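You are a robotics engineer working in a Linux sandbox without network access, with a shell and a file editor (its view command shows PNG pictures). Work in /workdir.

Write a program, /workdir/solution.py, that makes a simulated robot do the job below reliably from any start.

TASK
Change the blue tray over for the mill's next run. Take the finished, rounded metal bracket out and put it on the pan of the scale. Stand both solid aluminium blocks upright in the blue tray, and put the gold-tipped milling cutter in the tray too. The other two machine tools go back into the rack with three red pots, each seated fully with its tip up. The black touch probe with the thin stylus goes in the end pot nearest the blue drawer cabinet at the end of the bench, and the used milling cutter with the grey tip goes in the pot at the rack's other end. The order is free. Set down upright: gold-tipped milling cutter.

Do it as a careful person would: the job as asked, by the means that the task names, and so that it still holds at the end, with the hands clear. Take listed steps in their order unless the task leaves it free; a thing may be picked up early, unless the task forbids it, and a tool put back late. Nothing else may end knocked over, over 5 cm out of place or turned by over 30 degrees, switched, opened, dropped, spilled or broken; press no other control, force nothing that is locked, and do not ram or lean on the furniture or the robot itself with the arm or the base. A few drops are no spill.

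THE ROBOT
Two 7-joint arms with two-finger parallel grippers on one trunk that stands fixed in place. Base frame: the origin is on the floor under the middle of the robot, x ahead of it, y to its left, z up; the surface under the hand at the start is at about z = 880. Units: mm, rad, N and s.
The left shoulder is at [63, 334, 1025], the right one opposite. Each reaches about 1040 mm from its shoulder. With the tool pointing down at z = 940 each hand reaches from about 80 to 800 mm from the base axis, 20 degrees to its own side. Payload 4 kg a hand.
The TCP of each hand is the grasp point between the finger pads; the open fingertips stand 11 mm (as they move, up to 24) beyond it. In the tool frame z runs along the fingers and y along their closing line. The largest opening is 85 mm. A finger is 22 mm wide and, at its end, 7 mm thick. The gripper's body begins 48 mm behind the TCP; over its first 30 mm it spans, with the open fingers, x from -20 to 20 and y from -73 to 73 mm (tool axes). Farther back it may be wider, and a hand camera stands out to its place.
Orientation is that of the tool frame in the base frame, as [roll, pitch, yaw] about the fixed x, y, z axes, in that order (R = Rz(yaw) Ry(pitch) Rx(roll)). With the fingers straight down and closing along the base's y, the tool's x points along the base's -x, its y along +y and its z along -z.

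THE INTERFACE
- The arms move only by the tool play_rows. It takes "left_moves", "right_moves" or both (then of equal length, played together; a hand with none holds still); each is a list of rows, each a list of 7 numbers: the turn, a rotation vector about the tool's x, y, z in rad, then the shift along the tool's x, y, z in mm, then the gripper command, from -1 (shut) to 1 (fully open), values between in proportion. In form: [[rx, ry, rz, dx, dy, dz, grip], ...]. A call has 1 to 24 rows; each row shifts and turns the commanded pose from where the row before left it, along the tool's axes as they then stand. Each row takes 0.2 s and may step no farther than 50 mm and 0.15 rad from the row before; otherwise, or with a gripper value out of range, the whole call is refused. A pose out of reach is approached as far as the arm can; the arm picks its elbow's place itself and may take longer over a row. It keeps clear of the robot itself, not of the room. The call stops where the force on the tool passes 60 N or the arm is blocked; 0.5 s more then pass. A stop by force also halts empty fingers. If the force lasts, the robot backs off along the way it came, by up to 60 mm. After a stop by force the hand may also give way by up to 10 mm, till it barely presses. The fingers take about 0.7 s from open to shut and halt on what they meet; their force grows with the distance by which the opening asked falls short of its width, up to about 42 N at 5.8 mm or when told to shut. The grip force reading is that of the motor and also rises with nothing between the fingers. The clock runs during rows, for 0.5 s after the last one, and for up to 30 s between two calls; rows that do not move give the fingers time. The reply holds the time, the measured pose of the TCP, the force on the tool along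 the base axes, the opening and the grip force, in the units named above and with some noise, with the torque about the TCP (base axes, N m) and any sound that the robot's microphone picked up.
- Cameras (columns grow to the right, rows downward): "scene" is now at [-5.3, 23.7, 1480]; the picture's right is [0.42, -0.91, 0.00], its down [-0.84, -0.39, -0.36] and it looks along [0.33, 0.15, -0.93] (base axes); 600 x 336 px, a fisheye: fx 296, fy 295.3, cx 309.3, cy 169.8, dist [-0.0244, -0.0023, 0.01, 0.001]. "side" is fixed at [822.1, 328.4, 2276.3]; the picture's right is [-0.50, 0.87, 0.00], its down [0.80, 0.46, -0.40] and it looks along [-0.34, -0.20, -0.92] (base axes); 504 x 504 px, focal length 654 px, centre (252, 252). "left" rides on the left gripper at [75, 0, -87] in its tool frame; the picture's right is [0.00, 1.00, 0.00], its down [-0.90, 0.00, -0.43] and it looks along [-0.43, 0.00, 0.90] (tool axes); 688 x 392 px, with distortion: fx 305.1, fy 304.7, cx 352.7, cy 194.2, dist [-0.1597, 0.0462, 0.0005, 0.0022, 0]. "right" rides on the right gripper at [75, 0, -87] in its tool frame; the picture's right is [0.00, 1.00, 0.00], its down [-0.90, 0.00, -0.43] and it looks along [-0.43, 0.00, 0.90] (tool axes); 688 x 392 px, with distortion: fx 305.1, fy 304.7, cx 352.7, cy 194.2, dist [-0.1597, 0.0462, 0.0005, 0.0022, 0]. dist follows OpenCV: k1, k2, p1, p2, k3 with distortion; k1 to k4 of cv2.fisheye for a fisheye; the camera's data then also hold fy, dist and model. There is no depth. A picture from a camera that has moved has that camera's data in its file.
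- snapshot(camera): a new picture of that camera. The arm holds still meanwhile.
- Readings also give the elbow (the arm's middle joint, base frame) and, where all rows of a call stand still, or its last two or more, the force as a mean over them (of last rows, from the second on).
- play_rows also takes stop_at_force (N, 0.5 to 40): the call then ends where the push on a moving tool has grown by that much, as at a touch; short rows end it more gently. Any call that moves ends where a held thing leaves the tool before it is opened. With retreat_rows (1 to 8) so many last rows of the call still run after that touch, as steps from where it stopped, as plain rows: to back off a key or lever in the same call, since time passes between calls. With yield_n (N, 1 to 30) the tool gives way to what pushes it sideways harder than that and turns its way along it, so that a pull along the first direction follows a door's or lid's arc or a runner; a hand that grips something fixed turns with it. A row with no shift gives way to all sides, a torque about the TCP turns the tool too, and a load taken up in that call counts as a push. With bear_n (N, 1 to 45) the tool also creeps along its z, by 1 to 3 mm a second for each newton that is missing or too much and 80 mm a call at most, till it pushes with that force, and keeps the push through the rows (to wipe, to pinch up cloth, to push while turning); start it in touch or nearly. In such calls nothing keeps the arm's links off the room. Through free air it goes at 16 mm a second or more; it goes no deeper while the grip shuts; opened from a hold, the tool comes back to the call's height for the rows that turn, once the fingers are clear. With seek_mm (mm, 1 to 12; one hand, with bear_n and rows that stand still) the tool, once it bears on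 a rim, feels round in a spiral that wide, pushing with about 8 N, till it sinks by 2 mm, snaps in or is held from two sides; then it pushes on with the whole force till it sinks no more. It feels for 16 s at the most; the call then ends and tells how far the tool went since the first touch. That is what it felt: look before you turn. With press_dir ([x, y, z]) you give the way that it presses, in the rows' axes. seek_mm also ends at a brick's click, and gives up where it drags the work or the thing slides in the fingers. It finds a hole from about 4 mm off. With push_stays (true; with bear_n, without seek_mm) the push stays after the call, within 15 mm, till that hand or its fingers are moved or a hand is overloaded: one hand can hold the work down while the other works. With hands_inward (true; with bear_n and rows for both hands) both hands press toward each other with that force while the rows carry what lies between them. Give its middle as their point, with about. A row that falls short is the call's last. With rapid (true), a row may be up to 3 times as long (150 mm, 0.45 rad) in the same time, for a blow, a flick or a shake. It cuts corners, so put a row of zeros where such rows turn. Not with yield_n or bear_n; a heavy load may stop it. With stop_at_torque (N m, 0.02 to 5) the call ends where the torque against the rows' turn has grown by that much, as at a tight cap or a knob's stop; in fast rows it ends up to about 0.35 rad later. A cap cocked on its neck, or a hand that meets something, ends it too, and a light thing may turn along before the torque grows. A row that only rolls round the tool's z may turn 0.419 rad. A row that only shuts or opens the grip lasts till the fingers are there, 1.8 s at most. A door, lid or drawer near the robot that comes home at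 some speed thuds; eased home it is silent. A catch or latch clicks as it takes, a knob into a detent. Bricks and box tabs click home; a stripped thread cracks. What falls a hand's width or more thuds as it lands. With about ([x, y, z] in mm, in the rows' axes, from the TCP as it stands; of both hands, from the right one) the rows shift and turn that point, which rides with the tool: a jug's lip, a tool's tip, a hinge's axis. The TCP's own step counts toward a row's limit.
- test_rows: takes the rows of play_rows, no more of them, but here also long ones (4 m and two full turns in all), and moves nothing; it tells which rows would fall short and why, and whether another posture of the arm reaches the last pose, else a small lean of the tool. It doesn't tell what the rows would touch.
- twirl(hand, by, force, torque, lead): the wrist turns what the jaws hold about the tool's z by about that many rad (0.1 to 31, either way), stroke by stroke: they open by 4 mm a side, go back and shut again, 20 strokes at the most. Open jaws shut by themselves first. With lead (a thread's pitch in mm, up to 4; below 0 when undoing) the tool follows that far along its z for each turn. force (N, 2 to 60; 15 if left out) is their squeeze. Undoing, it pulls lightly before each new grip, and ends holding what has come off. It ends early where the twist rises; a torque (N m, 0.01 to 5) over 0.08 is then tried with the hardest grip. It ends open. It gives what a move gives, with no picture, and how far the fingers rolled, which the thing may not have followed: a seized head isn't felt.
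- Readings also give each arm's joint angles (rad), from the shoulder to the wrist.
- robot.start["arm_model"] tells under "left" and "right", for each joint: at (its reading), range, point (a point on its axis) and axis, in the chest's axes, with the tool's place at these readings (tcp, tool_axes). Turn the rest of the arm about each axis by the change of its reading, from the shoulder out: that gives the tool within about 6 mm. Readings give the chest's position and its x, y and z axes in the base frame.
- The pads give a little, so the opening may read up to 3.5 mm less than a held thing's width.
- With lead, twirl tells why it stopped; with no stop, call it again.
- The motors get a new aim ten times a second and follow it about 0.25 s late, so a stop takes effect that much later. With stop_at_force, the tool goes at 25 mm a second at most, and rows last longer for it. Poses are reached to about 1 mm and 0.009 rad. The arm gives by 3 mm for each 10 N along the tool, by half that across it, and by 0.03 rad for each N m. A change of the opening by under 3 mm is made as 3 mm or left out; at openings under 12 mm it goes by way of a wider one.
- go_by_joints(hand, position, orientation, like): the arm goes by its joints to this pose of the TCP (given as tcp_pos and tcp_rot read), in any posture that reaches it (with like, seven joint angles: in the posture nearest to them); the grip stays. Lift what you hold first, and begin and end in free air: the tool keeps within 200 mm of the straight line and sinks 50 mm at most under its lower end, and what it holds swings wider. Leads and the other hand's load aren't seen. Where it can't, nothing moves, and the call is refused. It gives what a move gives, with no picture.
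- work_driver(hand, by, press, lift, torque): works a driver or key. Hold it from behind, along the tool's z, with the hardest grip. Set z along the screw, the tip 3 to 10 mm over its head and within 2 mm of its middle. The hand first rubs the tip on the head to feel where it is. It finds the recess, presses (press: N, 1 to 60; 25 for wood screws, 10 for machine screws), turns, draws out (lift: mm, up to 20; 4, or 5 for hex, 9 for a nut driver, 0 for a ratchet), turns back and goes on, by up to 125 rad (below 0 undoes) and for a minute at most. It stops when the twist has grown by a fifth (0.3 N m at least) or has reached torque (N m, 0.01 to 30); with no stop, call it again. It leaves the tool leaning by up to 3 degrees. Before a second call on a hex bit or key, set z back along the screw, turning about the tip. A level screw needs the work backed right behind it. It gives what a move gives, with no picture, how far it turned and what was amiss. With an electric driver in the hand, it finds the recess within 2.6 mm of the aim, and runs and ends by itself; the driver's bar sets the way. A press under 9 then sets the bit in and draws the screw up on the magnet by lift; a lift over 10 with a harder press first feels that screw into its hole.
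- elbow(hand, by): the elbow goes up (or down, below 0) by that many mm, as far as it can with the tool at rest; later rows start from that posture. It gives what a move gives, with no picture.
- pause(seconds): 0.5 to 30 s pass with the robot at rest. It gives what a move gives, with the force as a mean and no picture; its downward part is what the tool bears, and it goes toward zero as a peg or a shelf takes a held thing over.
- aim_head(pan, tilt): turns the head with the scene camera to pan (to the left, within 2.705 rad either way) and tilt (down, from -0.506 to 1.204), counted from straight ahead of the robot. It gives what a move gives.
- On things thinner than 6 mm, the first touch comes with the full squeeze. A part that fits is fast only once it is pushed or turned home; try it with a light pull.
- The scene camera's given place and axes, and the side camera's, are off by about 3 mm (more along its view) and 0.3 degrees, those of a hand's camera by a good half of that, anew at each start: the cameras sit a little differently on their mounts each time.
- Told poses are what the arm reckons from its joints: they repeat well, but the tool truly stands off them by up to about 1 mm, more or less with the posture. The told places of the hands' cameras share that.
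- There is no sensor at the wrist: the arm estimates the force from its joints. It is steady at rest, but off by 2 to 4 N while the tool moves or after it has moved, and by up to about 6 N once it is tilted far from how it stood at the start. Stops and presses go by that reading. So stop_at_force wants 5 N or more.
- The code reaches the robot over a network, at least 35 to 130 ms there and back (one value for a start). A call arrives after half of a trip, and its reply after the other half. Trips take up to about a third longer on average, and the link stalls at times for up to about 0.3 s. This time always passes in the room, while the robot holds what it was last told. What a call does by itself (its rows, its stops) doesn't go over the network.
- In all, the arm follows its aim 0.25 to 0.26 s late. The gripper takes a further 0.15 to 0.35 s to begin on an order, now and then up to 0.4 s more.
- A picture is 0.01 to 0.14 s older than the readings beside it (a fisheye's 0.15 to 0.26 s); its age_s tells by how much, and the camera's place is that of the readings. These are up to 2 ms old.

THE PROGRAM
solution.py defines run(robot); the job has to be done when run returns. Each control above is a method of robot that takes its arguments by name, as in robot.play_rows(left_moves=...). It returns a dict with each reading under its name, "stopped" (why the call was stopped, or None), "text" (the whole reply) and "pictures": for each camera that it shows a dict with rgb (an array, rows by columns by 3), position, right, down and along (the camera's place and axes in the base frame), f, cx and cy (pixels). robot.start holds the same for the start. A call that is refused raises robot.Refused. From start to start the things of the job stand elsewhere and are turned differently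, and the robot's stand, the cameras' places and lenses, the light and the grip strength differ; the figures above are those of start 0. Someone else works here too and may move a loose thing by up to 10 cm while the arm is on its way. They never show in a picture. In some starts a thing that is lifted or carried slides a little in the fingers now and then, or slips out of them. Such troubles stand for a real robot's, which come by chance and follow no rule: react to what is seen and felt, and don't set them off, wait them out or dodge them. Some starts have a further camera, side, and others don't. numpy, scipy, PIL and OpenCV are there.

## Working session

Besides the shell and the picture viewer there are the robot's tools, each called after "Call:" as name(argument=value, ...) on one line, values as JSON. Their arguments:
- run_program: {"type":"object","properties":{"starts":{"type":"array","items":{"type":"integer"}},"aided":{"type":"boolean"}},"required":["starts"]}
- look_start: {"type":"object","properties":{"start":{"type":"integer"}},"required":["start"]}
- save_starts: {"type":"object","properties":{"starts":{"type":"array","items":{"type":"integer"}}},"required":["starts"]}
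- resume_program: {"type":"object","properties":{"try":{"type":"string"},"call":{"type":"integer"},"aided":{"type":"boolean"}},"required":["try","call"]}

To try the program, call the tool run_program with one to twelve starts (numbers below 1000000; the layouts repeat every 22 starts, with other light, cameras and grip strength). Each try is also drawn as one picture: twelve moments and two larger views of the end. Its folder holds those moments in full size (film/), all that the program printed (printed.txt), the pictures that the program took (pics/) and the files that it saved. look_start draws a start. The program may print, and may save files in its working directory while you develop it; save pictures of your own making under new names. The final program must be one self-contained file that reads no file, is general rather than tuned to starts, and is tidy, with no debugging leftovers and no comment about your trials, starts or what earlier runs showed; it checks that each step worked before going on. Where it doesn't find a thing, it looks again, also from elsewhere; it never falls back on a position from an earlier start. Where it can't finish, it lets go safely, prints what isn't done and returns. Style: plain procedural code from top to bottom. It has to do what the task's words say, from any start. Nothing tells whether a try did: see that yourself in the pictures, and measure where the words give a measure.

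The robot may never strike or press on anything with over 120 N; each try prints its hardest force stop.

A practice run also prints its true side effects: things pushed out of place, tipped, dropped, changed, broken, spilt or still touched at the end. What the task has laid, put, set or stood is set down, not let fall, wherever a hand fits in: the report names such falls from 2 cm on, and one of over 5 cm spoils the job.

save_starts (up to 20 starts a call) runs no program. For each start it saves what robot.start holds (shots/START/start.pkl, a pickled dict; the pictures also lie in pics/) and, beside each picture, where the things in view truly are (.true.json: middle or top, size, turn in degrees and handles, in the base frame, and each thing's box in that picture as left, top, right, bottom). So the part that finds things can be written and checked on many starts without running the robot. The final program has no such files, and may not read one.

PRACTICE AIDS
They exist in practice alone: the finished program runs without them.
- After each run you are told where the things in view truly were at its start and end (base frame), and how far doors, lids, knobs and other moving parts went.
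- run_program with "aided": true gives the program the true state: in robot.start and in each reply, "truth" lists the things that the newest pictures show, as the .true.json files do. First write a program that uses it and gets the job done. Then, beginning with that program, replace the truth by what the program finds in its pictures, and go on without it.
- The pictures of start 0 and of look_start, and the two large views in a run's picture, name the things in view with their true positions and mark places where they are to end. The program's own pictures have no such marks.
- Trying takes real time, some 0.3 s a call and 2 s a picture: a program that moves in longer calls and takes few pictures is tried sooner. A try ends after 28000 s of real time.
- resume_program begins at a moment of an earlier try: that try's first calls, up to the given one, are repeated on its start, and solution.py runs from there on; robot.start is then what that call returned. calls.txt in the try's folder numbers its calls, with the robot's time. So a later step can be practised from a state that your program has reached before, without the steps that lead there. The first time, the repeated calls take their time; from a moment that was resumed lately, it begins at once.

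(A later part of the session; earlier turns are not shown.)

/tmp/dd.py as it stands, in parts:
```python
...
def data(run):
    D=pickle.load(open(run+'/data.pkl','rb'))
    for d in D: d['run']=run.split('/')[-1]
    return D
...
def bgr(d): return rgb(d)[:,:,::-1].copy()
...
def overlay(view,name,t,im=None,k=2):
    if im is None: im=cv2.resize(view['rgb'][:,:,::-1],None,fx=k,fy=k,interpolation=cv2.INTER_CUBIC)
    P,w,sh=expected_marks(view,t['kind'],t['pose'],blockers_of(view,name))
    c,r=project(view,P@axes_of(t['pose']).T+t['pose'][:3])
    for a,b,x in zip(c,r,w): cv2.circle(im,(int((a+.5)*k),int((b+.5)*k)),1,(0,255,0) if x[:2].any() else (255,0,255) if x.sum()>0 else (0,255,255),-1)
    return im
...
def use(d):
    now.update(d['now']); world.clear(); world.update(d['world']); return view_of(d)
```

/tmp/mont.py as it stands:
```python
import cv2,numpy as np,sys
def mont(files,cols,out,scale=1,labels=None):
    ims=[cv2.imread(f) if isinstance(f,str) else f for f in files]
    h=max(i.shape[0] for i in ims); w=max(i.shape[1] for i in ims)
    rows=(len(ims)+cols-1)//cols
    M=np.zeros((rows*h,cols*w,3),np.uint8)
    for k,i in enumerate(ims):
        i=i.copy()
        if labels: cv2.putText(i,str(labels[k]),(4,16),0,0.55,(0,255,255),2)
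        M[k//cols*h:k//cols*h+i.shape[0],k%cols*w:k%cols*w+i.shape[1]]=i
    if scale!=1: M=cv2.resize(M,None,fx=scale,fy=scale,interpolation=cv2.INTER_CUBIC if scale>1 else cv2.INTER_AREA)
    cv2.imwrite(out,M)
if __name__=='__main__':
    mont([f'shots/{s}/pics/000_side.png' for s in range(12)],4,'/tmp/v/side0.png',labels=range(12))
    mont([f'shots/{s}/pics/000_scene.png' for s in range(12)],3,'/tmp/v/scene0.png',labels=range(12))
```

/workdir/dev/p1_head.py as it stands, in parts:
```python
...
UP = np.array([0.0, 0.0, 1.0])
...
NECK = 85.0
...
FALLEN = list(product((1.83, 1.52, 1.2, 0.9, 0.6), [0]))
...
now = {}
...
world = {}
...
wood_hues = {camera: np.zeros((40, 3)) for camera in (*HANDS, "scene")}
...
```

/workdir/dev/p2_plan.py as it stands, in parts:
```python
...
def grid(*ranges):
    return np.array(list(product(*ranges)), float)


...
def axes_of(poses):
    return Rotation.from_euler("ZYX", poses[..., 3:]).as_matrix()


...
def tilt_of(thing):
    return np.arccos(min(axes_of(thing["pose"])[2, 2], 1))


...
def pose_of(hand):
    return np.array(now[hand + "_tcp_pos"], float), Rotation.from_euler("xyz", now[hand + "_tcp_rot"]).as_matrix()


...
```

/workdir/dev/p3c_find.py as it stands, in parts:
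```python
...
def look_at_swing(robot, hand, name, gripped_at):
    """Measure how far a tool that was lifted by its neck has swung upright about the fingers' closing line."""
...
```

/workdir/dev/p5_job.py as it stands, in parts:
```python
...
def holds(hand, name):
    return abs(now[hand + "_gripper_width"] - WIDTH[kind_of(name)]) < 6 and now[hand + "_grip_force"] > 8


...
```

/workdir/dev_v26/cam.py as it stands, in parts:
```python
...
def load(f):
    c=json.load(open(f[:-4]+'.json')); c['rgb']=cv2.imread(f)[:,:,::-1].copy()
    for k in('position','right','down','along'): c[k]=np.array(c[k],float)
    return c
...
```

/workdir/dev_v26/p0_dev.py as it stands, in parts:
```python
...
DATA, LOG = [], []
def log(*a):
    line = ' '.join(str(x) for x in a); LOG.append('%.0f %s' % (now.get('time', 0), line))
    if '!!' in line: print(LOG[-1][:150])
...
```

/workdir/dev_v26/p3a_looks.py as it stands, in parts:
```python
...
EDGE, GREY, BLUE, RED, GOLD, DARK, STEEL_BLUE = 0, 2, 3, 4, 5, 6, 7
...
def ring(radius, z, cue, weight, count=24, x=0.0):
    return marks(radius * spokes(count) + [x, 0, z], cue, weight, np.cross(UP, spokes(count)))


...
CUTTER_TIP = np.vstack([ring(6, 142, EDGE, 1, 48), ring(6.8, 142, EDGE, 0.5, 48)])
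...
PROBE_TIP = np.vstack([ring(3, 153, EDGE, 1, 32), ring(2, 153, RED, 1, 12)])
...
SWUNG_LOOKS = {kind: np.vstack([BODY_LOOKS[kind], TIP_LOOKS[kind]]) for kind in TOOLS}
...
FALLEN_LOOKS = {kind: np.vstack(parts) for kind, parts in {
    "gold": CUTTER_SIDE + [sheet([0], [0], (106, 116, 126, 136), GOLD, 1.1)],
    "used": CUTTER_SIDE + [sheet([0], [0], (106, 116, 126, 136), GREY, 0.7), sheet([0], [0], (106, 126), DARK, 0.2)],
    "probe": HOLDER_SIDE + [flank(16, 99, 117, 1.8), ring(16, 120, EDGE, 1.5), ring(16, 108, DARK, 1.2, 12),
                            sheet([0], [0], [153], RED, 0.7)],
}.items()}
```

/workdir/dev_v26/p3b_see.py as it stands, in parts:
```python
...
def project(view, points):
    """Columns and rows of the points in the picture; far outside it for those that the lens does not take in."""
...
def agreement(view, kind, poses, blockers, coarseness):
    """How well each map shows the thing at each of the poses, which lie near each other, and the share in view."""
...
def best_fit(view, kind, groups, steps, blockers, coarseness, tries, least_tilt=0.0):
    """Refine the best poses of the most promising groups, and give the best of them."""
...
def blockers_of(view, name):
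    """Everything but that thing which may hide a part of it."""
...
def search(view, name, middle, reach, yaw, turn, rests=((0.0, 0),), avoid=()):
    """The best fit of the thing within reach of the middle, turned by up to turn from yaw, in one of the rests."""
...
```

```bash
cd /workdir; cat > /tmp/r635.py <<'E'
exec(open('/tmp/dd.py').read())
D=data('/workdir/runs/028_start635'); ims=[]
T=[float(a) for a in sys.argv[1:]]
for t in T:
    i=min((i for i,d in enumerate(D) if d['cam']!='scene'),key=lambda i:abs(D[i]['now']['time']-t)); d=D[i]; v=use(d); print(i,d['tag'],d['cam'],d['now']['time'])
    im=bgr(d)[:,:,::-1][:,:,::-1].copy(); cv2.putText(im,'%d %s'%(d['now']['time'],d['tag']),(5,20),0,.6,(0,255,255),2); ims.append(cv2.resize(im,(516,294)))
cv2.imwrite('/tmp/v/a.png',np.vstack([np.hstack(ims[k:k+3]) for k in range(0,len(ims),3)]))
E
python3 /tmp/r635.py 524 530 545 572 595 944 2130 2142 2250
```

```text
36 look_at_swing used left 524.0
37 look_at_load used left 529.8
38 look_closely used left 544.8
40 look_closely used left 571.6
41 find_dropped used left 595.3
52 look_closely used right 943.6
124 look_at_swing used right 2129.7
125 look_closely used right 2142.5
130 look_at_swing used left 2249.8
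```

View /tmp/v/a.png

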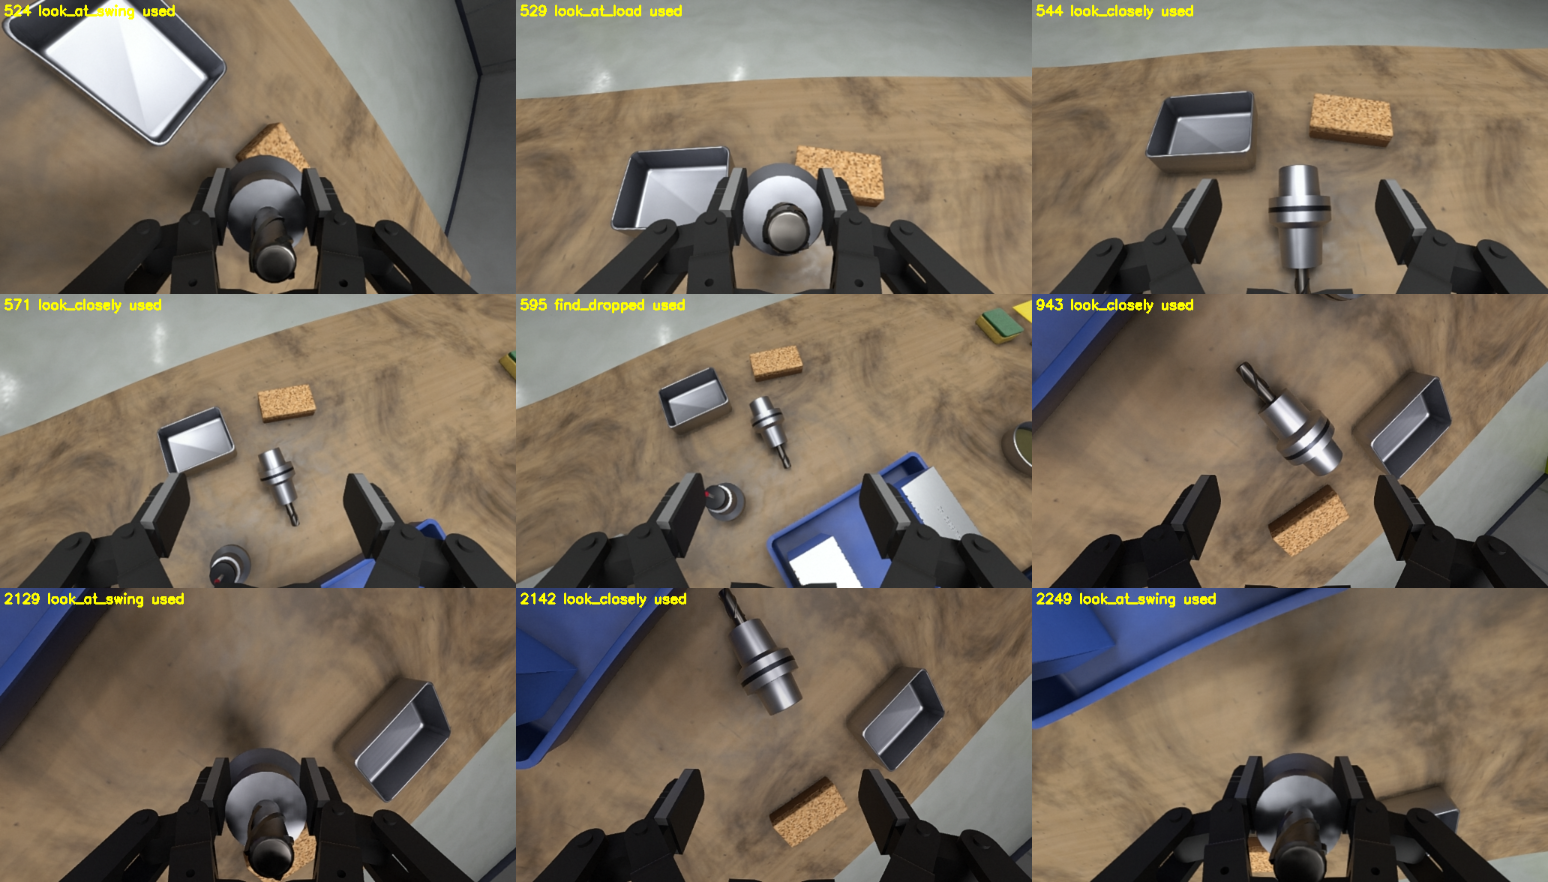

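```bash
cd /workdir; grep 'fallen used' runs/028_start635/log.txt | head -26 | sed 's/  */ /g' | cut -c1-110; cat > /tmp/r635b.py <<'E'
exec(open('/tmp/dd.py').read())
import time
D=data('/workdir/runs/028_start635'); ims=[]
for i in (38,40,41,52):
    d=D[i]; v=use(d); world.pop('used',None)
    for rests in ([(1.83,0)],[(1.52,0)],FALLEN):
        t0=time.time(); f=search(v,'used',np.array([790.,0]),70,0.0,np.pi,rests); print(i,rests[0],len(rests),round(f['score'],2),round(f['edges'],2),f['pose'],'%.1f'%(time.time()-t0))
        if rests==[(1.83,0)]:
            vv=dict(v,looks=FALLEN_LOOKS); im=overlay(vv,'used',f,k=2); c,r=project(v,np.array([[770.,0,900]])); x,y=int(np.clip(c[0]*2,200,1176)),int(np.clip(r[0]*2,200,584)); ims.append(im[y-200:y+200,x-200:x+200])
cv2.imwrite('/tmp/v/a.png',np.hstack(ims))
E
python3 /tmp/r635b.py
```

```text
424 !! fallen used score 0.49 share 1.00 [757.72 -25.92 923.92 0.48 1.83 0. ]
424 !! fallen used score 0.41 share 1.00 [773.21 -14.77 893.28 0. -0.17 -0.26]
595 !! fallen used score 0.35 share 1.00 [801.2 6.69 923.39 3.11 1.82 -0. ]
595 !! fallen used score 0.43 share 1.00 [788.05 0.48 872.28 0. -0.27 -0.14]
629 !! fallen used score 0.18 share 1.00 [848.19 -37.11 927.72 2.79 1.86 -0. ]
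629 !! fallen used score 0.42 share 1.00 [761.67 9.76 891.95 0. 0.05 0.34]
656 !! fallen used score 0.19 share 1.00 [182.91 755.25 888.89 1.57 1.52 0. ]
656 !! fallen used score 0.31 share 1.00 [115.97 791.01 924.95 0. 0.35 0.25]
677 !! fallen used score 0.27 share 1.00 [781.46 4.17 892.84 2.87 0.59 0. ]
677 !! fallen used score 0.45 share 1.00 [769.71 2.81 873.31 0. -0.01 -0.12]
710 !! fallen used score 0.29 share 1.00 [769.88 5.13 891.13 2.83 0.51 0. ]
710 !! fallen used score 0.44 share 1.00 [797.14 -8.26 886.14 0. -0.32 -0.12]
742 !! fallen used score 0.19 share 1.00 [918.89 -30.35 910.88 1.57 1.55 -0. ]
742 !! fallen used score 0.37 share 1.00 [914.05 94.97 876.9 0. -0.23 0.12]
775 !! fallen used score 0.24 share 1.00 [903.68 161.76 894.66 0. -0.46 0.18]
775 !! fallen used score 0.40 share 1.00 [837.74 155.65 881.02 0. 0.16 -0.18]
808 !! fallen used score 0.27 share 1.00 [858.05 182.45 878.16 -2.45 0.61 0. ]
808 !! fallen used score 0.38 share 1.00 [866.34 110.14 926.24 3.12 0.6 0. ]
840 !! fallen used score 0.36 share 1.00 [777.75 2.3 877.82 2.93 0.73 0. ]
840 !! fallen used score 0.40 share 1.00 [784.85 -0.62 881.59 0. -0.3 -0.16]
874 !! fallen used score 0.19 share 1.00 [ 748.1 -119.95 901.98 1.63 1.27 -0. ]
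874 !! fallen used score 0.36 share 1.00 [770.28 -3.31 911.23 0. -0.23 0.32]
908 !! fallen used score 0.18 share 1.00 [891.71 -79.37 920.13 2.94 1.74 -0. ]
908 !! fallen used score 0.33 share 1.00 [ 831.25 -159.84 924.92 0. -0.13 -0.05]
1857 !! fallen used score 0.40 share 1.00 [765.88 -62.03 925.03 2.3 1.84 -0. ]
1857 !! fallen used score 0.43 share 1.00 [765.36 -58.25 889.21 0. -0.48 0. ]
38 (1.83, 0) 1 0.25 0.18 [681.23 -12.64 893.6    0.     1.66  -0.  ] 3.6
38 (1.52, 0) 1 0.26 0.16 [ 740.56 -117.3   918.46    1.46    1.71    0.  ] 3.5
38 (1.83, 0) 5 0.25 0.18 [681.23 -12.64 893.6    0.     1.66  -0.  ] 10.5
40 (1.83, 0) 1 0.44 0.29 [801.85   6.97 928.68   3.11   1.87  -0.  ] 3.7
40 (1.52, 0) 1 0.43 0.29 [801.18   7.61 925.86   3.11   1.85  -0.  ] 3.6
40 (1.83, 0) 5 0.44 0.29 [801.85   6.97 928.68   3.11   1.87  -0.  ] 10.7
41 (1.83, 0) 1 0.35 0.23 [802.19   6.03 924.14   3.1    1.83  -0.  ] 3.8
41 (1.52, 0) 1 0.34 0.24 [801.15   6.65 923.54   3.11   1.82   0.  ] 3.8
41 (1.83, 0) 5 0.35 0.28 [769.14   2.26 875.75   2.89   0.64  -0.  ] 10.9
52 (1.83, 0) 1 0.36 0.22 [800.25   6.68 933.59   3.09   1.91  -0.  ] 3.7
52 (1.52, 0) 1 0.42 0.31 [800.31   7.86 925.99   3.11   1.85  -0.  ] 3.7
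52 (1.83, 0) 5 0.42 0.31 [800.31   7.86 925.99   3.11   1.85   0.  ] 11.9
```

```bash
cd /workdir; cat > /tmp/sw.py <<'E'
import glob,re
for f in sorted(glob.glob('/workdir/runs/0[12][0-9]_*/log.txt')):
    L=open(f).read().split('\n')
    for i,l in enumerate(L):
        if '!! swing' in l and 'nothing' not in l:
            w=l.split(); name=w[3]; j=next((k for k in range(i,len(L)) if ' open ' in L[k]),None)
            if j is None: continue
            after=[m for m in L[j:j+6] if ' far '+name in m][:1]
            loads=[m.split()[4] for m in L[i:j] if ' load ' in m or ' tip ' in m]
            lost=any('lost' in m for m in L[i:j]); plan=[m for m in L[:i] if ' == ' in m][-1]
            print(f.split('/')[3][:3],f.split('/')[3][9:],w[0],name,re.sub(r' +',' ',plan.split(name)[1])[:24],'swing',w[5],re.sub(r' +',' ',l.split('[')[1]).split(']')[0].split()[4:],loads,'LOST' if lost else '','after',after[0].split()[4] if after else '')
E
python3 /tmp/sw.py
```

```text
018 221 394 probe  left lean [3, 1, 1] Non swing 0.29 ['-0.18'] []  after 0.09
018 221 528 probe  left lean [3, 3, 1] Non swing 0.33 ['-0.68'] []  after 0.19
018 223 300 used  left lean [0, 0, 0] Non swing 0.48 ['0.'] ['0.60', '0.37']  after 0.63Traceback (most recent call last):
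  File "/tmp/sw.py", line 9, in <module>
    loads=[m.split()[4] for m in L[i:j] if ' load ' in m or ' tip ' in m]
           ~~~~~~~~~^^^
IndexError: list index out of range
```

```bash
cd /workdir; sed -i "s/loads=\[m.split()\[4\] for m in L\[i:j\] if ' load ' in m or ' tip ' in m\]/loads=[(m.split()+[''])[4] for m in L[i:j] if ' load ' in m or ' tip ' in m]/; s/re.sub(r' +',' ',l.split('\[')\[1\]).split('\]')\[0\].split()\[4:\]/l.split('[')[1].split(']')[0].split()[4:]/" /tmp/sw.py; python3 /tmp/sw.py | sed "s/ lean//; s/ Non.*swing/ swing/; s/'//g"
```

```text
018 221 394 probe  left [3, 1, 1] swing 0.29 [-0.18] []  after 0.09
018 221 528 probe  left [3, 3, 1] swing 0.33 [-0.68] []  after 0.19
018 223 300 used  left [0, 0, 0] swing 0.48 [0.] [0.60, 0.37]  after 0.63
018 223 554 probe  left [0, 0, 0] swing 0.34 [-0.03] [0.41, ]  after 0.56
018 225 295 used  left [0, 0, 0] swing 0.42 [-0.] [0.39, 0.38]  after 0.41
018 225 414 used  right [0, 2, 0] No swing 0.47 [0.22] [0.62, 0.39]  after 0.62
019 302 379 used  left [2, 0, 1] swing 0.31 [0.33, -0.01] [0.62, 0.42]  after 0.66
025 700 1415 gold  right neck [2, 0, 0] [  swing 0.32 [0.33, -0.] [0.58, 0.49]  after 0.70
026 616 852 probe  right neck [1, 0, 0] [  swing 0.34 [-0.19, -0.] [0.41, ]  after 0.66
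026 617 1232 probe  right shank [4, 2, 0] [ swing 0.55 [0.66, 0.24] [0.51, 0.72]  after 0.60
026 621 663 gold  right neck [0, 0, 0] [  swing 0.44 [0.25, -0.01] [0.49, 0.41]  after 0.70
028 635 524 used  left neck [1, 3, 0] [ 0 swing 0.19 [1.05, -0.14] [0.31, 0.08]  after 0.39
028 635 2130 used  right neck [2, 1, 0] [  swing 0.32 [0.03, -0.3] []  after 0.38
028 635 2250 used  left neck [3, 0, 0] [ 0 swing 0.25 [-0.43, -0.01] [0.42, 0.29]  after 0.69
```

```bash
cd /workdir; cat > /tmp/sw2.py <<'E'
exec(open('/tmp/dd.py').read())
import re
ims=[]
CASES=[('028_start635',524),('028_start635',2130),('028_start635',2250),('026_start616',852),('026_start617',1232),('026_start621',663),('025_start700',1415),('019_start302',379),('018_start223',300),('018_start223',554),('018_start225',295),('018_start225',414)]
def load_case(r,t):
    D=data('/workdir/runs/'+r); d=min((d for d in D if d['tag'].startswith('look_at_swing')),key=lambda d:abs(d['now']['time']-t))
    L=open('/workdir/runs/%s/log.txt'%r).read().split('\n'); sh=[l for l in L if ' shut ' in l and int(l.split()[0])<=t][-1]
    return d,np.array(sh.split('[')[1].split(']')[0].split(),float)
if __name__=='__main__':
  for r,t in CASES:
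    d,at=load_case(r,t); v=use(d); name=d['tag'].split()[1]; hand=d['cam']
    look=lambda robot,h: v
    p0=world[name]['pose']; look_at_swing(None,hand,name,at); f=world[name]; place,tool=pose_of(hand)
    ax=axes_of(f['pose'])[:,2]
    print(r,t,name,LOG[-1].split('swing')[1][:28],'tilt %.2f'%tilt_of(f),'axis in tool',(ax@tool).round(2),'foot in tool',((f['pose'][:3]-place)@tool).round(),'up in tool',(UP@tool).round(2))
    im=overlay(dict(v,looks=SWUNG_LOOKS),name,f,k=1.5)[168:588,360:700].copy(); cv2.putText(im,'%s %d'%(r[9:],t),(5,20),0,.6,(0,255,255),2); ims.append(im)
  cv2.imwrite('/tmp/v/a.png',np.vstack([np.hstack(ims[k:k+6]) for k in range(0,len(ims),6)]))
E
python3 /tmp/sw2.py
```

```text
524      !! swing used score 0.19 share 0.91 [795.73 -49.79 971.93   0.87   1.05  -0.14]
028_start635 524 used  used score 0.19 share 0.91  tilt 0.79 axis in tool [ 0.86 -0.   -0.52] foot in tool [-60.  -1.  52.] up in tool [ 0.37  0.54 -0.76]
2130      !! swing used score 0.32 share 0.60 [728.13  21.76 924.07   2.69   0.03  -0.3 ]
028_start635 2130 used  used score 0.32 share 0.60  tilt 0.30 axis in tool [ 0.03 -0.   -1.  ] foot in tool [-7.  2. 92.] up in tool [ 0.09  0.29 -0.95]
2250      !! swing used score 0.25 share 0.75 [612.59  50.39 926.1    2.83  -0.43  -0.01]
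028_start635 2250 used  used score 0.25 share 0.75  tilt 0.53 axis in tool [ 0.42 -0.   -0.91] foot in tool [-33.   0.  78.] up in tool [-0.1  0.  -1. ]
852      !! swing probe score 0.34 share 0.57 [763.06 -31.72 934.29  -0.45  -0.19  -0.  ]
026_start616 852 probe  probe score 0.34 share 0.57 tilt 0.19 axis in tool [ 0.31 -0.   -0.95] foot in tool [-30.  -1.  81.] up in tool [ 0.49 -0.   -0.87]
1232      !! swing probe score 0.55 share 0.96 [466.91  45.11 973.42   0.27   0.66   0.24]
026_start617 1232 probe  probe score 0.55 share 0.96 tilt 0.70 axis in tool [ 0.41  0.   -0.91] foot in tool [-34.   0.  96.] up in tool [-0.1  -0.45 -0.89]
663      !! swing gold score 0.44 share 0.66 [394.74 -92.5  937.42   3.07   0.25  -0.01]
026_start621 663 gold  gold score 0.44 share 0.66  tilt 0.25 axis in tool [ 0.52 -0.   -0.85] foot in tool [-53.  -0.  68.] up in tool [ 0.3   0.   -0.96]
1415      !! swing gold score 0.32 share 0.78 [ 517.94 -106.32  994.11   -1.55    0.33   -0.  ]
025_start700 1415 gold  gold score 0.32 share 0.78  tilt 0.33 axis in tool [ 0.42 -0.   -0.91] foot in tool [-40.   0.  81.] up in tool [ 0.1   0.   -0.99]
379      !! swing used score 0.31 share 0.74 [377.48  73.76 974.6   -0.01   0.33  -0.01]
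019_start302 379 used  used score 0.31 share 0.74  tilt 0.33 axis in tool [ 0.42 -0.01 -0.91] foot in tool [-39.  -3.  79.] up in tool [ 0.1   0.01 -1.  ]
300      !! swing used score 0.48 share 0.84 [346.22  17.34 988.19  -0.23   0.29   0.  ]
018_start223 300 used  used score 0.48 share 0.84  tilt 0.29 axis in tool [ 0.56  0.   -0.83] foot in tool [-51.   0.  70.] up in tool [ 0.3  -0.   -0.95]
554      !! swing probe score 0.34 share 0.57 [554.04  46.69 936.86  -1.    -0.03  -0.03]
018_start223 554 probe  probe score 0.34 share 0.57 tilt 0.04 axis in tool [ 0.27 -0.01 -0.96] foot in tool [-22.   3.  77.] up in tool [ 0.29  0.02 -0.96]
295      !! swing used score 0.42 share 0.86 [664.11  -1.03 992.33  -0.09  -0.1   -0.  ]
018_start225 295 used  used score 0.42 share 0.86  tilt 0.10 axis in tool [ 0.2   0.   -0.98] foot in tool [-12.   1.  91.] up in tool [ 0.29  0.   -0.96]
414      !! swing used score 0.47 share 0.70 [395.78 -73.5  960.57  -0.05   0.26   0.22]
018_start225 414 used  used score 0.47 share 0.70  tilt 0.34 axis in tool [ 0.49  0.   -0.87] foot in tool [-51.   2.  74.] up in tool [ 0.3  -0.28 -0.91]
```

View /tmp/v/a.png

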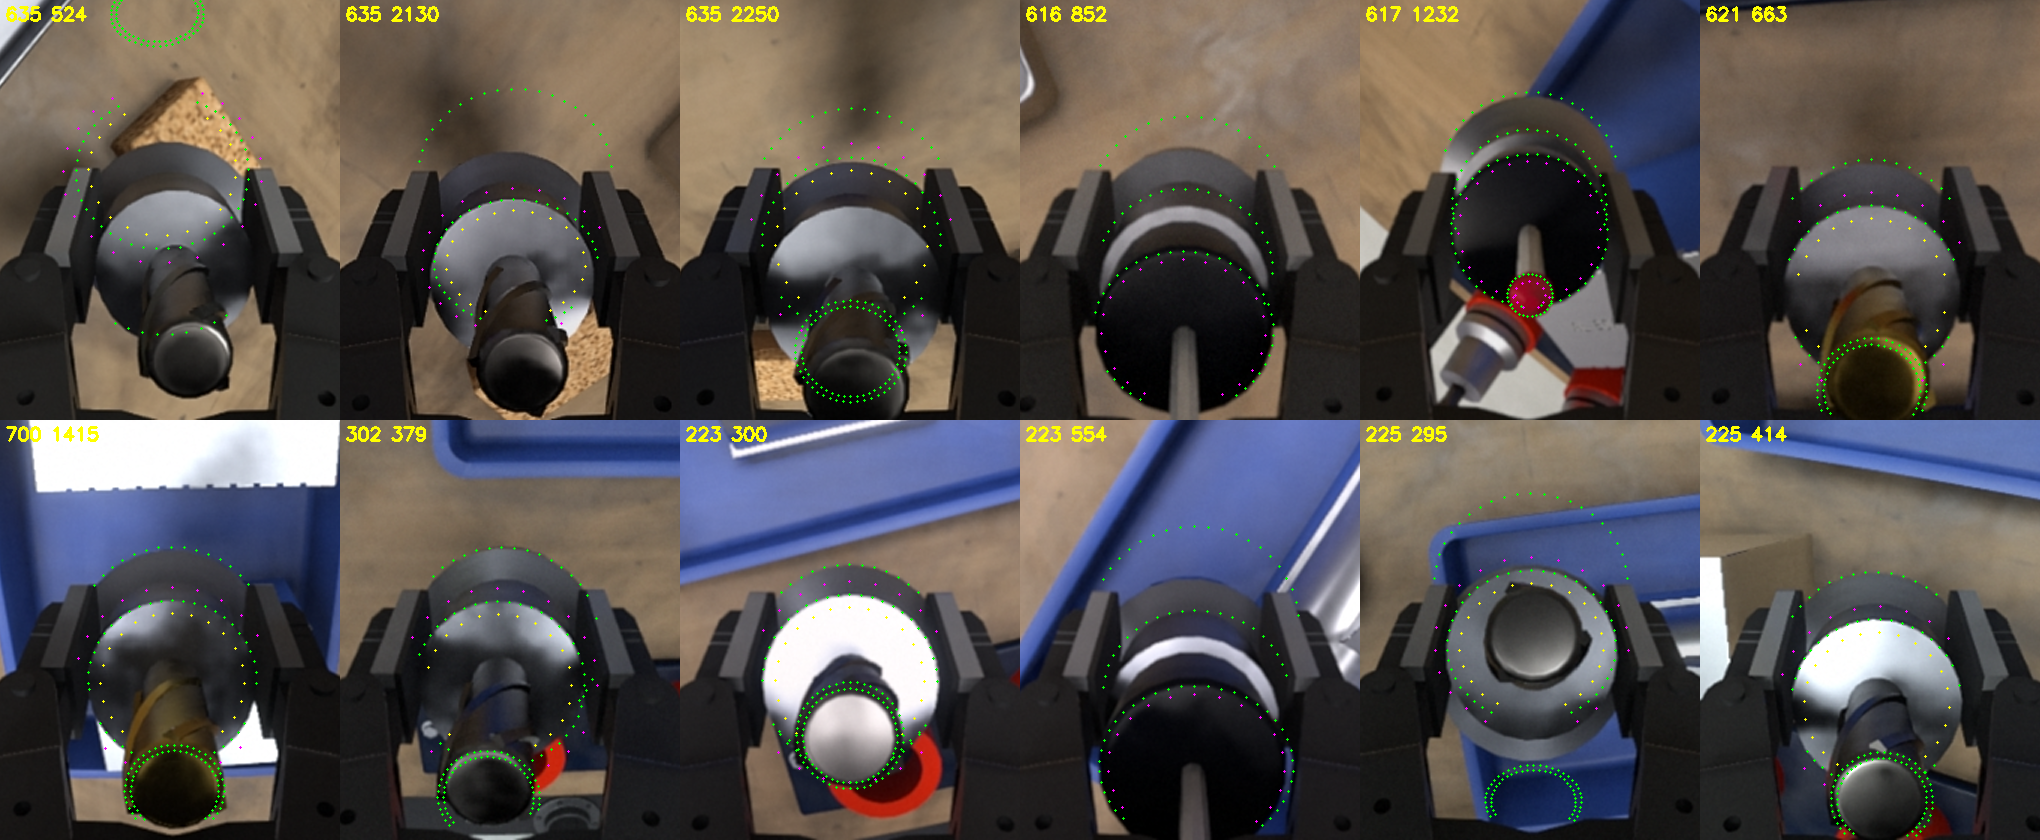

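```bash
cd /workdir; cat > /tmp/sw3.py <<'E'
exec(open('/tmp/sw2.py').read().split("if __name__")[0])
import os,time
if not os.path.exists('/tmp/swset.pkl'):
    S=[]
    for r,t in CASES+[('018_start221',394),('018_start221',528)]:
        d,at=load_case(r,t); v=use(d); S.append(dict(d=d,cast=wood_hues[d['cam']].copy(),id='%s %d'%(r[9:],t),true=None))
    for r in sorted(glob.glob('/workdir/runs/02[167]_*')):
        for d in data(r):
            if d['tag'].startswith('look_at_load') and not any(s['id'].startswith(r[-3:]+' '+d['tag'][13:]) for s in S):
                v=use(d); name=d['tag'].split()[1]; place,tool=pose_of(d['cam'])
                if abs(now[d['cam']+'_gripper_width']-43)>0.7: continue
                S.append(dict(d=d,cast=wood_hues[d['cam']].copy(),id=r[-3:]+' '+name,true=np.arctan2(*(UP@tool)[[0,2]]*[1,-1])))
    pickle.dump(S,open('/tmp/swset.pkl','wb'))
S=pickle.load(open('/tmp/swset.pkl','rb'))
def view_s(s):
    d=s['d']; now.update(d['now']); world.clear(); world.update(d['world']); wood_hues[d['cam']]=s['cast']; return _mv(d['cam'],pic(d))
def angle(f,tool):
    a=axes_of(f['pose'])[:,2]@tool; return np.arctan2(a[0],-a[2])
exec(open('/tmp/sw_try.py').read())
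if __name__=='__main__':
  ims=[]; errs=[]; t0=time.time()
  for s in S[:14] if sys.argv[1]=='a' else S[14+int(sys.argv[2])::int(sys.argv[3])]:
    v=view_s(s); d=s['d']; name=d['tag'].split()[1]; hand=d['cam']; place,tool=pose_of(hand)
    f=swing(v,hand,name); neck=(f['pose'][:3]+NECK*axes_of(f['pose'])[:,2]-place)@tool
    if s['true'] is None or abs(angle(f,tool)-s['true'])>0.08: print(s['id'],name,'score %.2f share %.2f angle %.2f'%(f['score'],f['share'],angle(f,tool)),s['true'] and round(s['true'],2),neck.round())
    if s['true']: errs.append((angle(f,tool)-s['true'],f['score']))
    im=overlay(dict(v,looks=SWUNG_LOOKS),name,f,k=1.2)[134:470,290:560].copy(); cv2.putText(im,s['id'],(5,20),0,.6,(0,255,255),2); ims.append(im)
  if errs: print(len(errs),np.percentile(errs,[0,10,50,90,100],axis=0).T)
  else: cv2.imwrite('/tmp/v/a.png',np.vstack([np.hstack(ims[k:k+7]) for k in range(0,14,7)]))
  print('%.1f s each'%((time.time()-t0)/len(ims)))
E
cat > /tmp/sw_try.py <<'E'
SWUNG_CUTTER = np.vstack([ring(20, 95, EDGE, 2, 48), ring(31.5, 53, EDGE, 3, 48), CUTTER_TIP])
SWUNG_PROBE = np.vstack([ring(16, 120, EDGE, 2, 48), ring(20, 95, EDGE, 2, 48), ring(31.5, 53, EDGE, 3, 48), ring(14.5, 120, DARK, 0.5), PROBE_TIP])
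SWUNG_LOOKS = {"gold": SWUNG_CUTTER, "used": SWUNG_CUTTER, "probe": SWUNG_PROBE}
def swing(view, hand, name):
    place, tool = pose_of(hand)
    axes = tool @ Rotation.from_rotvec(np.outer(np.pi - np.arange(-0.9, 1.3, 0.04), [0, 1, 0])).as_matrix()
    axes = axes[axes[:, 2, 2] > 0.5]
    poses = np.c_[place - NECK * axes[..., 2], Rotation.from_matrix(axes).as_euler("ZYX")]
    shifts = np.c_[2 * tool.T, np.zeros((3, 3))]
    groups = [pose + grid(range(-7, 8), range(-1, 2), range(-7, 8)) @ shifts for pose in poses]
    return best_fit(dict(view, looks=SWUNG_LOOKS), name, groups, shifts, blockers_of(view, name), 2, 8)
E
export OMP_NUM_THREADS=1 OPENBLAS_NUM_THREADS=1; python3 /tmp/sw3.py a; python3 /tmp/sw3.py b 0 2
```

```text
635 524 used score 0.32 share 0.72 angle 0.46 None [-11.   1.   7.]
635 2130 used score 0.35 share 0.66 angle 0.50 None [-10.   0.   3.]
635 2250 used score 0.37 share 0.59 angle 0.58 None [-7.  0. -7.]
616 852 probe score 0.49 share 0.49 angle 0.46 None [-10.  -2.   1.]
617 1232 probe score 0.46 share 0.89 angle 0.46 None [ 1.  1. 15.]
621 663 gold score 0.42 share 0.63 angle 0.58 None [-9. -1. -4.]
700 1415 gold score 0.37 share 0.67 angle 0.46 None [-4.  0.  2.]
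302 379 used score 0.23 share 0.46 angle 0.18 None [-12.  -2.   2.]
223 300 used score 0.41 share 0.72 angle 0.58 None [-5.  0.  2.]
223 554 probe score 0.47 share 0.44 angle 0.46 None [-10.   1.  -4.]
225 295 used score 0.31 share 0.88 angle 0.70 None [-6.  1. 17.]
225 414 used score 0.36 share 0.62 angle 0.50 None [-10.   2.   2.]
221 394 probe score 0.38 share 0.53 angle 0.42 None [-8.  1. -1.]
221 528 probe score 0.40 share 0.56 angle 0.46 None [-9.  1.  0.]
0.9 s each
40 [[-0.01 -0.01 -0.    0.01  0.01]
 [ 0.43  0.45  0.51  0.56  0.61]]
0.8 s each
```

View /tmp/v/a.png

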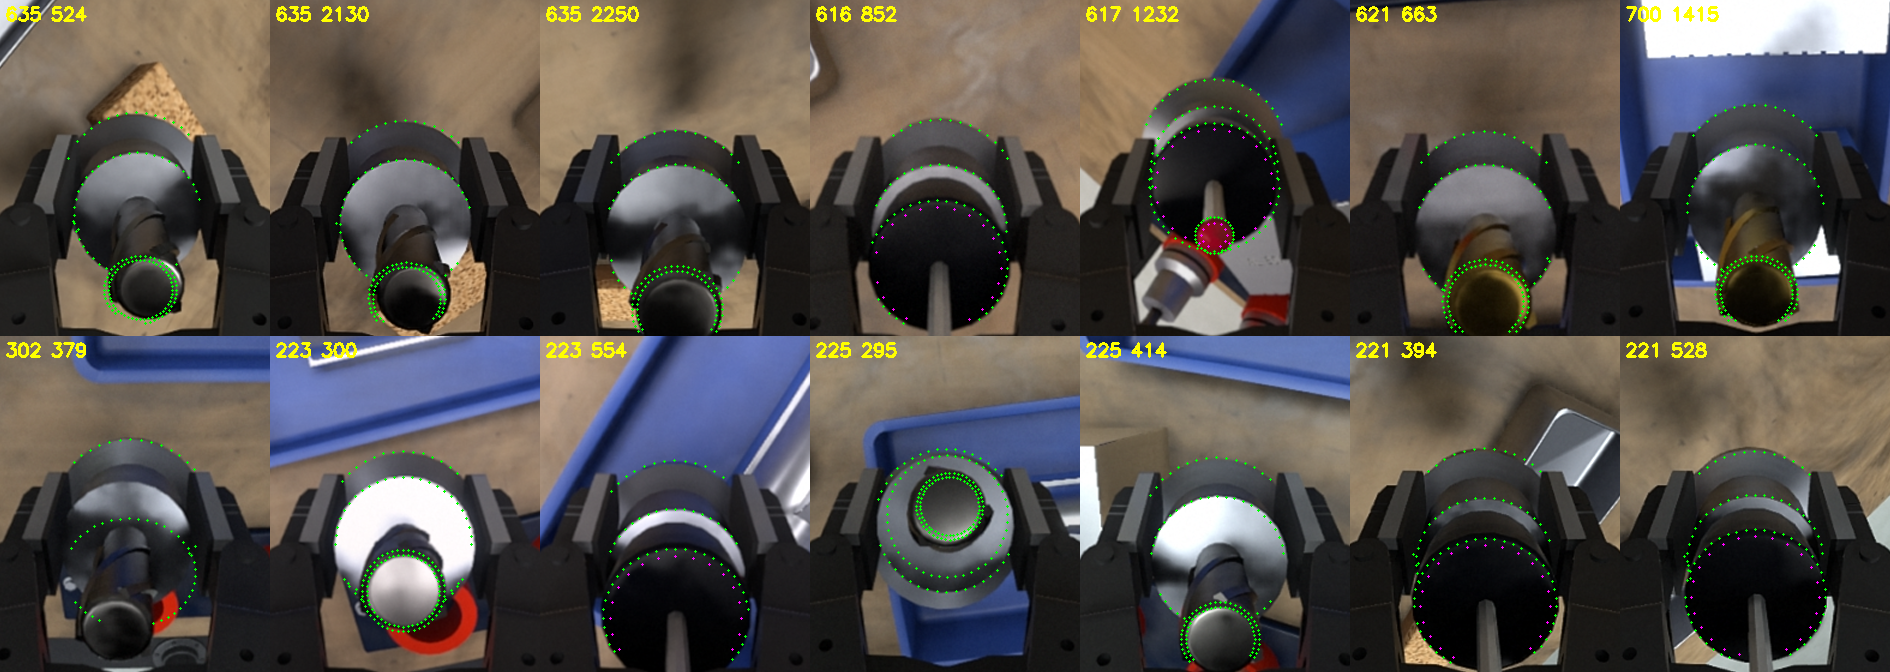

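```bash
cd /workdir; cat > /tmp/sw4.py <<'E'
import sys; sys.argv=['x','n']; exec(open('/tmp/sw3.py').read().split("if __name__=='__main__':\n  ims=[]; errs")[0])
for s in (S[7],S[10],S[0]):
    v=view_s(s); d=s['d']; name=d['tag'].split()[1]; hand=d['cam']; place,tool=pose_of(hand); view=dict(v,looks=SWUNG_LOOKS); out=[]
    for th in np.arange(0.1,1.2,0.08):
        ax=tool@Rotation.from_rotvec([0,np.pi-th,0]).as_matrix(); pose=np.r_[place-NECK*ax[:,2],Rotation.from_matrix(ax).as_euler('ZYX')]
        shifts=np.c_[2*tool.T,np.zeros((3,3))]; g=pose+grid(range(-7,8),range(-1,2),range(-7,8))@shifts
        c=agreement(view,name,g,blockers_of(view,name),2)[0].sum(1).max()
        f=best_fit(view,name,[g],shifts,blockers_of(view,name),2,1); out.append('%.2f: c%.2f s%.2f sh%.2f %s'%(th,c,f['score'],f['share'],((f['pose'][:3]+NECK*ax[:,2]-place)@tool).round()))
    print(s['id']); print('\n'.join(out))
E
python3 /tmp/sw4.py
```

```text
302 379
0.10: c0.29 s0.17 sh0.92 [12. -4.  9.]
0.18: c0.35 s0.23 sh0.46 [-12.  -2.   2.]
0.26: c0.30 s0.24 sh0.45 [-7. -3. -5.]
0.34: c0.26 s0.24 sh0.75 [-8. -4. 11.]
0.42: c0.31 s0.37 sh0.70 [-6. -3.  5.]
0.50: c0.30 s0.19 sh0.84 [-7. -2. 12.]
0.58: c0.26 s0.18 sh0.80 [-1. -3.  7.]
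0.66: c0.25 s0.17 sh0.84 [-16.  -2.  16.]
0.74: c0.28 s0.21 sh0.78 [ 9. -2. -2.]
0.82: c0.22 s0.12 sh0.67 [-15.  -2.  -8.]
0.90: c0.23 s0.13 sh0.66 [-14.  -3.  -8.]
0.98: c0.21 s0.11 sh0.54 [-15.   0. -12.]
1.06: c0.19 s0.13 sh0.75 [14. -1. 12.]
1.14: c0.22 s0.16 sh0.79 [ 9. -2. 17.]
225 295
0.10: c0.35 s0.20 sh0.79 [6. 1. 9.]
0.18: c0.37 s0.25 sh0.81 [5. 1. 9.]
0.26: c0.60 s0.18 sh0.88 [ 4.  0. 12.]
0.34: c0.60 s0.22 sh0.86 [-0.  0. 14.]
0.42: c0.56 s0.28 sh0.83 [3. 1. 5.]
0.50: c0.64 s0.22 sh0.88 [13.  1. 11.]
0.58: c0.70 s0.28 sh0.86 [9. 1. 7.]
0.66: c0.73 s0.27 sh0.86 [-3.  1. 13.]
0.74: c0.57 s0.51 sh0.80 [1. 1. 5.]
0.82: c0.44 s0.29 sh0.80 [-3.  0. 11.]
0.90: c0.61 s0.28 sh0.80 [-1.  1. 13.]
0.98: c0.38 s0.22 sh0.77 [-5.  1. 14.]
1.06: c0.28 s0.17 sh0.77 [5. 2. 2.]
1.14: c0.36 s0.22 sh0.77 [-1.  1.  7.]
635 524
0.10: c0.20 s0.14 sh0.54 [-6.  2. 10.]
0.18: c0.27 s0.21 sh0.66 [-11.   2.  15.]
0.26: c0.25 s0.20 sh0.79 [-7.  2. 15.]
0.34: c0.28 s0.19 sh0.78 [-7.  2. 11.]
0.42: c0.33 s0.28 sh0.70 [-11.   1.   9.]
0.50: c0.34 s0.29 sh0.76 [-11.   1.   7.]
0.58: c0.25 s0.22 sh0.76 [-8. -0.  9.]
0.66: c0.21 s0.19 sh0.63 [-16.   4.  -4.]
0.74: c0.23 s0.18 sh0.76 [ 0. -0.  6.]
0.82: c0.22 s0.14 sh0.73 [-10.  -0.   6.]
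0.90: c0.25 s0.24 sh0.73 [-14.   1.   6.]
0.98: c0.24 s0.16 sh0.56 [-8.  1. -8.]
1.06: c0.22 s0.15 sh0.66 [-10.   0.   4.]
1.14: c0.21 s0.15 sh0.58 [-2.  3. -6.]
```

```bash
cd /workdir; sed -i 's/np.arange(-0.9, 1.3, 0.04)/np.arange(-0.9, 1.3, 0.03)/; s/blockers_of(view, name), 2, 8)/blockers_of(view, name), 1, 40)/; s/range(-7, 8), range(-1, 2), range(-7, 8)/range(-8, 7), range(-1, 2), range(-6, 9)/' /tmp/sw_try.py; export OMP_NUM_THREADS=1 OPENBLAS_NUM_THREADS=1; python3 /tmp/sw3.py a & python3 /tmp/sw3.py b 1 2; wait
```

```text
635 524 used score 0.32 share 0.74 angle 0.48 None [-11.   1.   7.]
635 2130 used score 0.36 share 0.67 angle 0.51 None [-10.   0.   3.]
635 2250 used score 0.42 share 0.58 angle 0.57 None [-7.  0. -7.]
616 852 probe score 0.53 share 0.49 angle 0.45 None [-10.  -2.   1.]
617 1232 probe score 0.54 share 0.89 angle 0.45 None [-0.  0. 18.]
621 663 gold score 0.40 share 0.61 angle 0.57 None [-9. -1. -4.]
700 1415 gold score 0.40 share 0.68 angle 0.45 None [-4.  0.  3.]
302 379 used score 0.37 share 0.70 angle 0.42 None [-6. -3.  5.]
223 300 used score 0.44 share 0.72 angle 0.60 None [-4.  0. -0.]
223 554 probe score 0.46 share 0.45 angle 0.51 None [-9.  1. -6.]
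225 295 used score 0.43 share 0.80 angle 0.72 None [1. 1. 5.]
225 414 used score 0.40 share 0.61 angle 0.51 None [-9.  2.  0.]
221 394 probe score 0.38 share 0.53 angle 0.42 None [-8.  1. -1.]
221 528 probe score 0.41 share 0.55 angle 0.48 None [-9.  1.  0.]
2.3 s each
40 [[-0.03 -0.02  0.01  0.02  0.03]
 [ 0.35  0.39  0.48  0.52  0.55]]
2.4 s each
```

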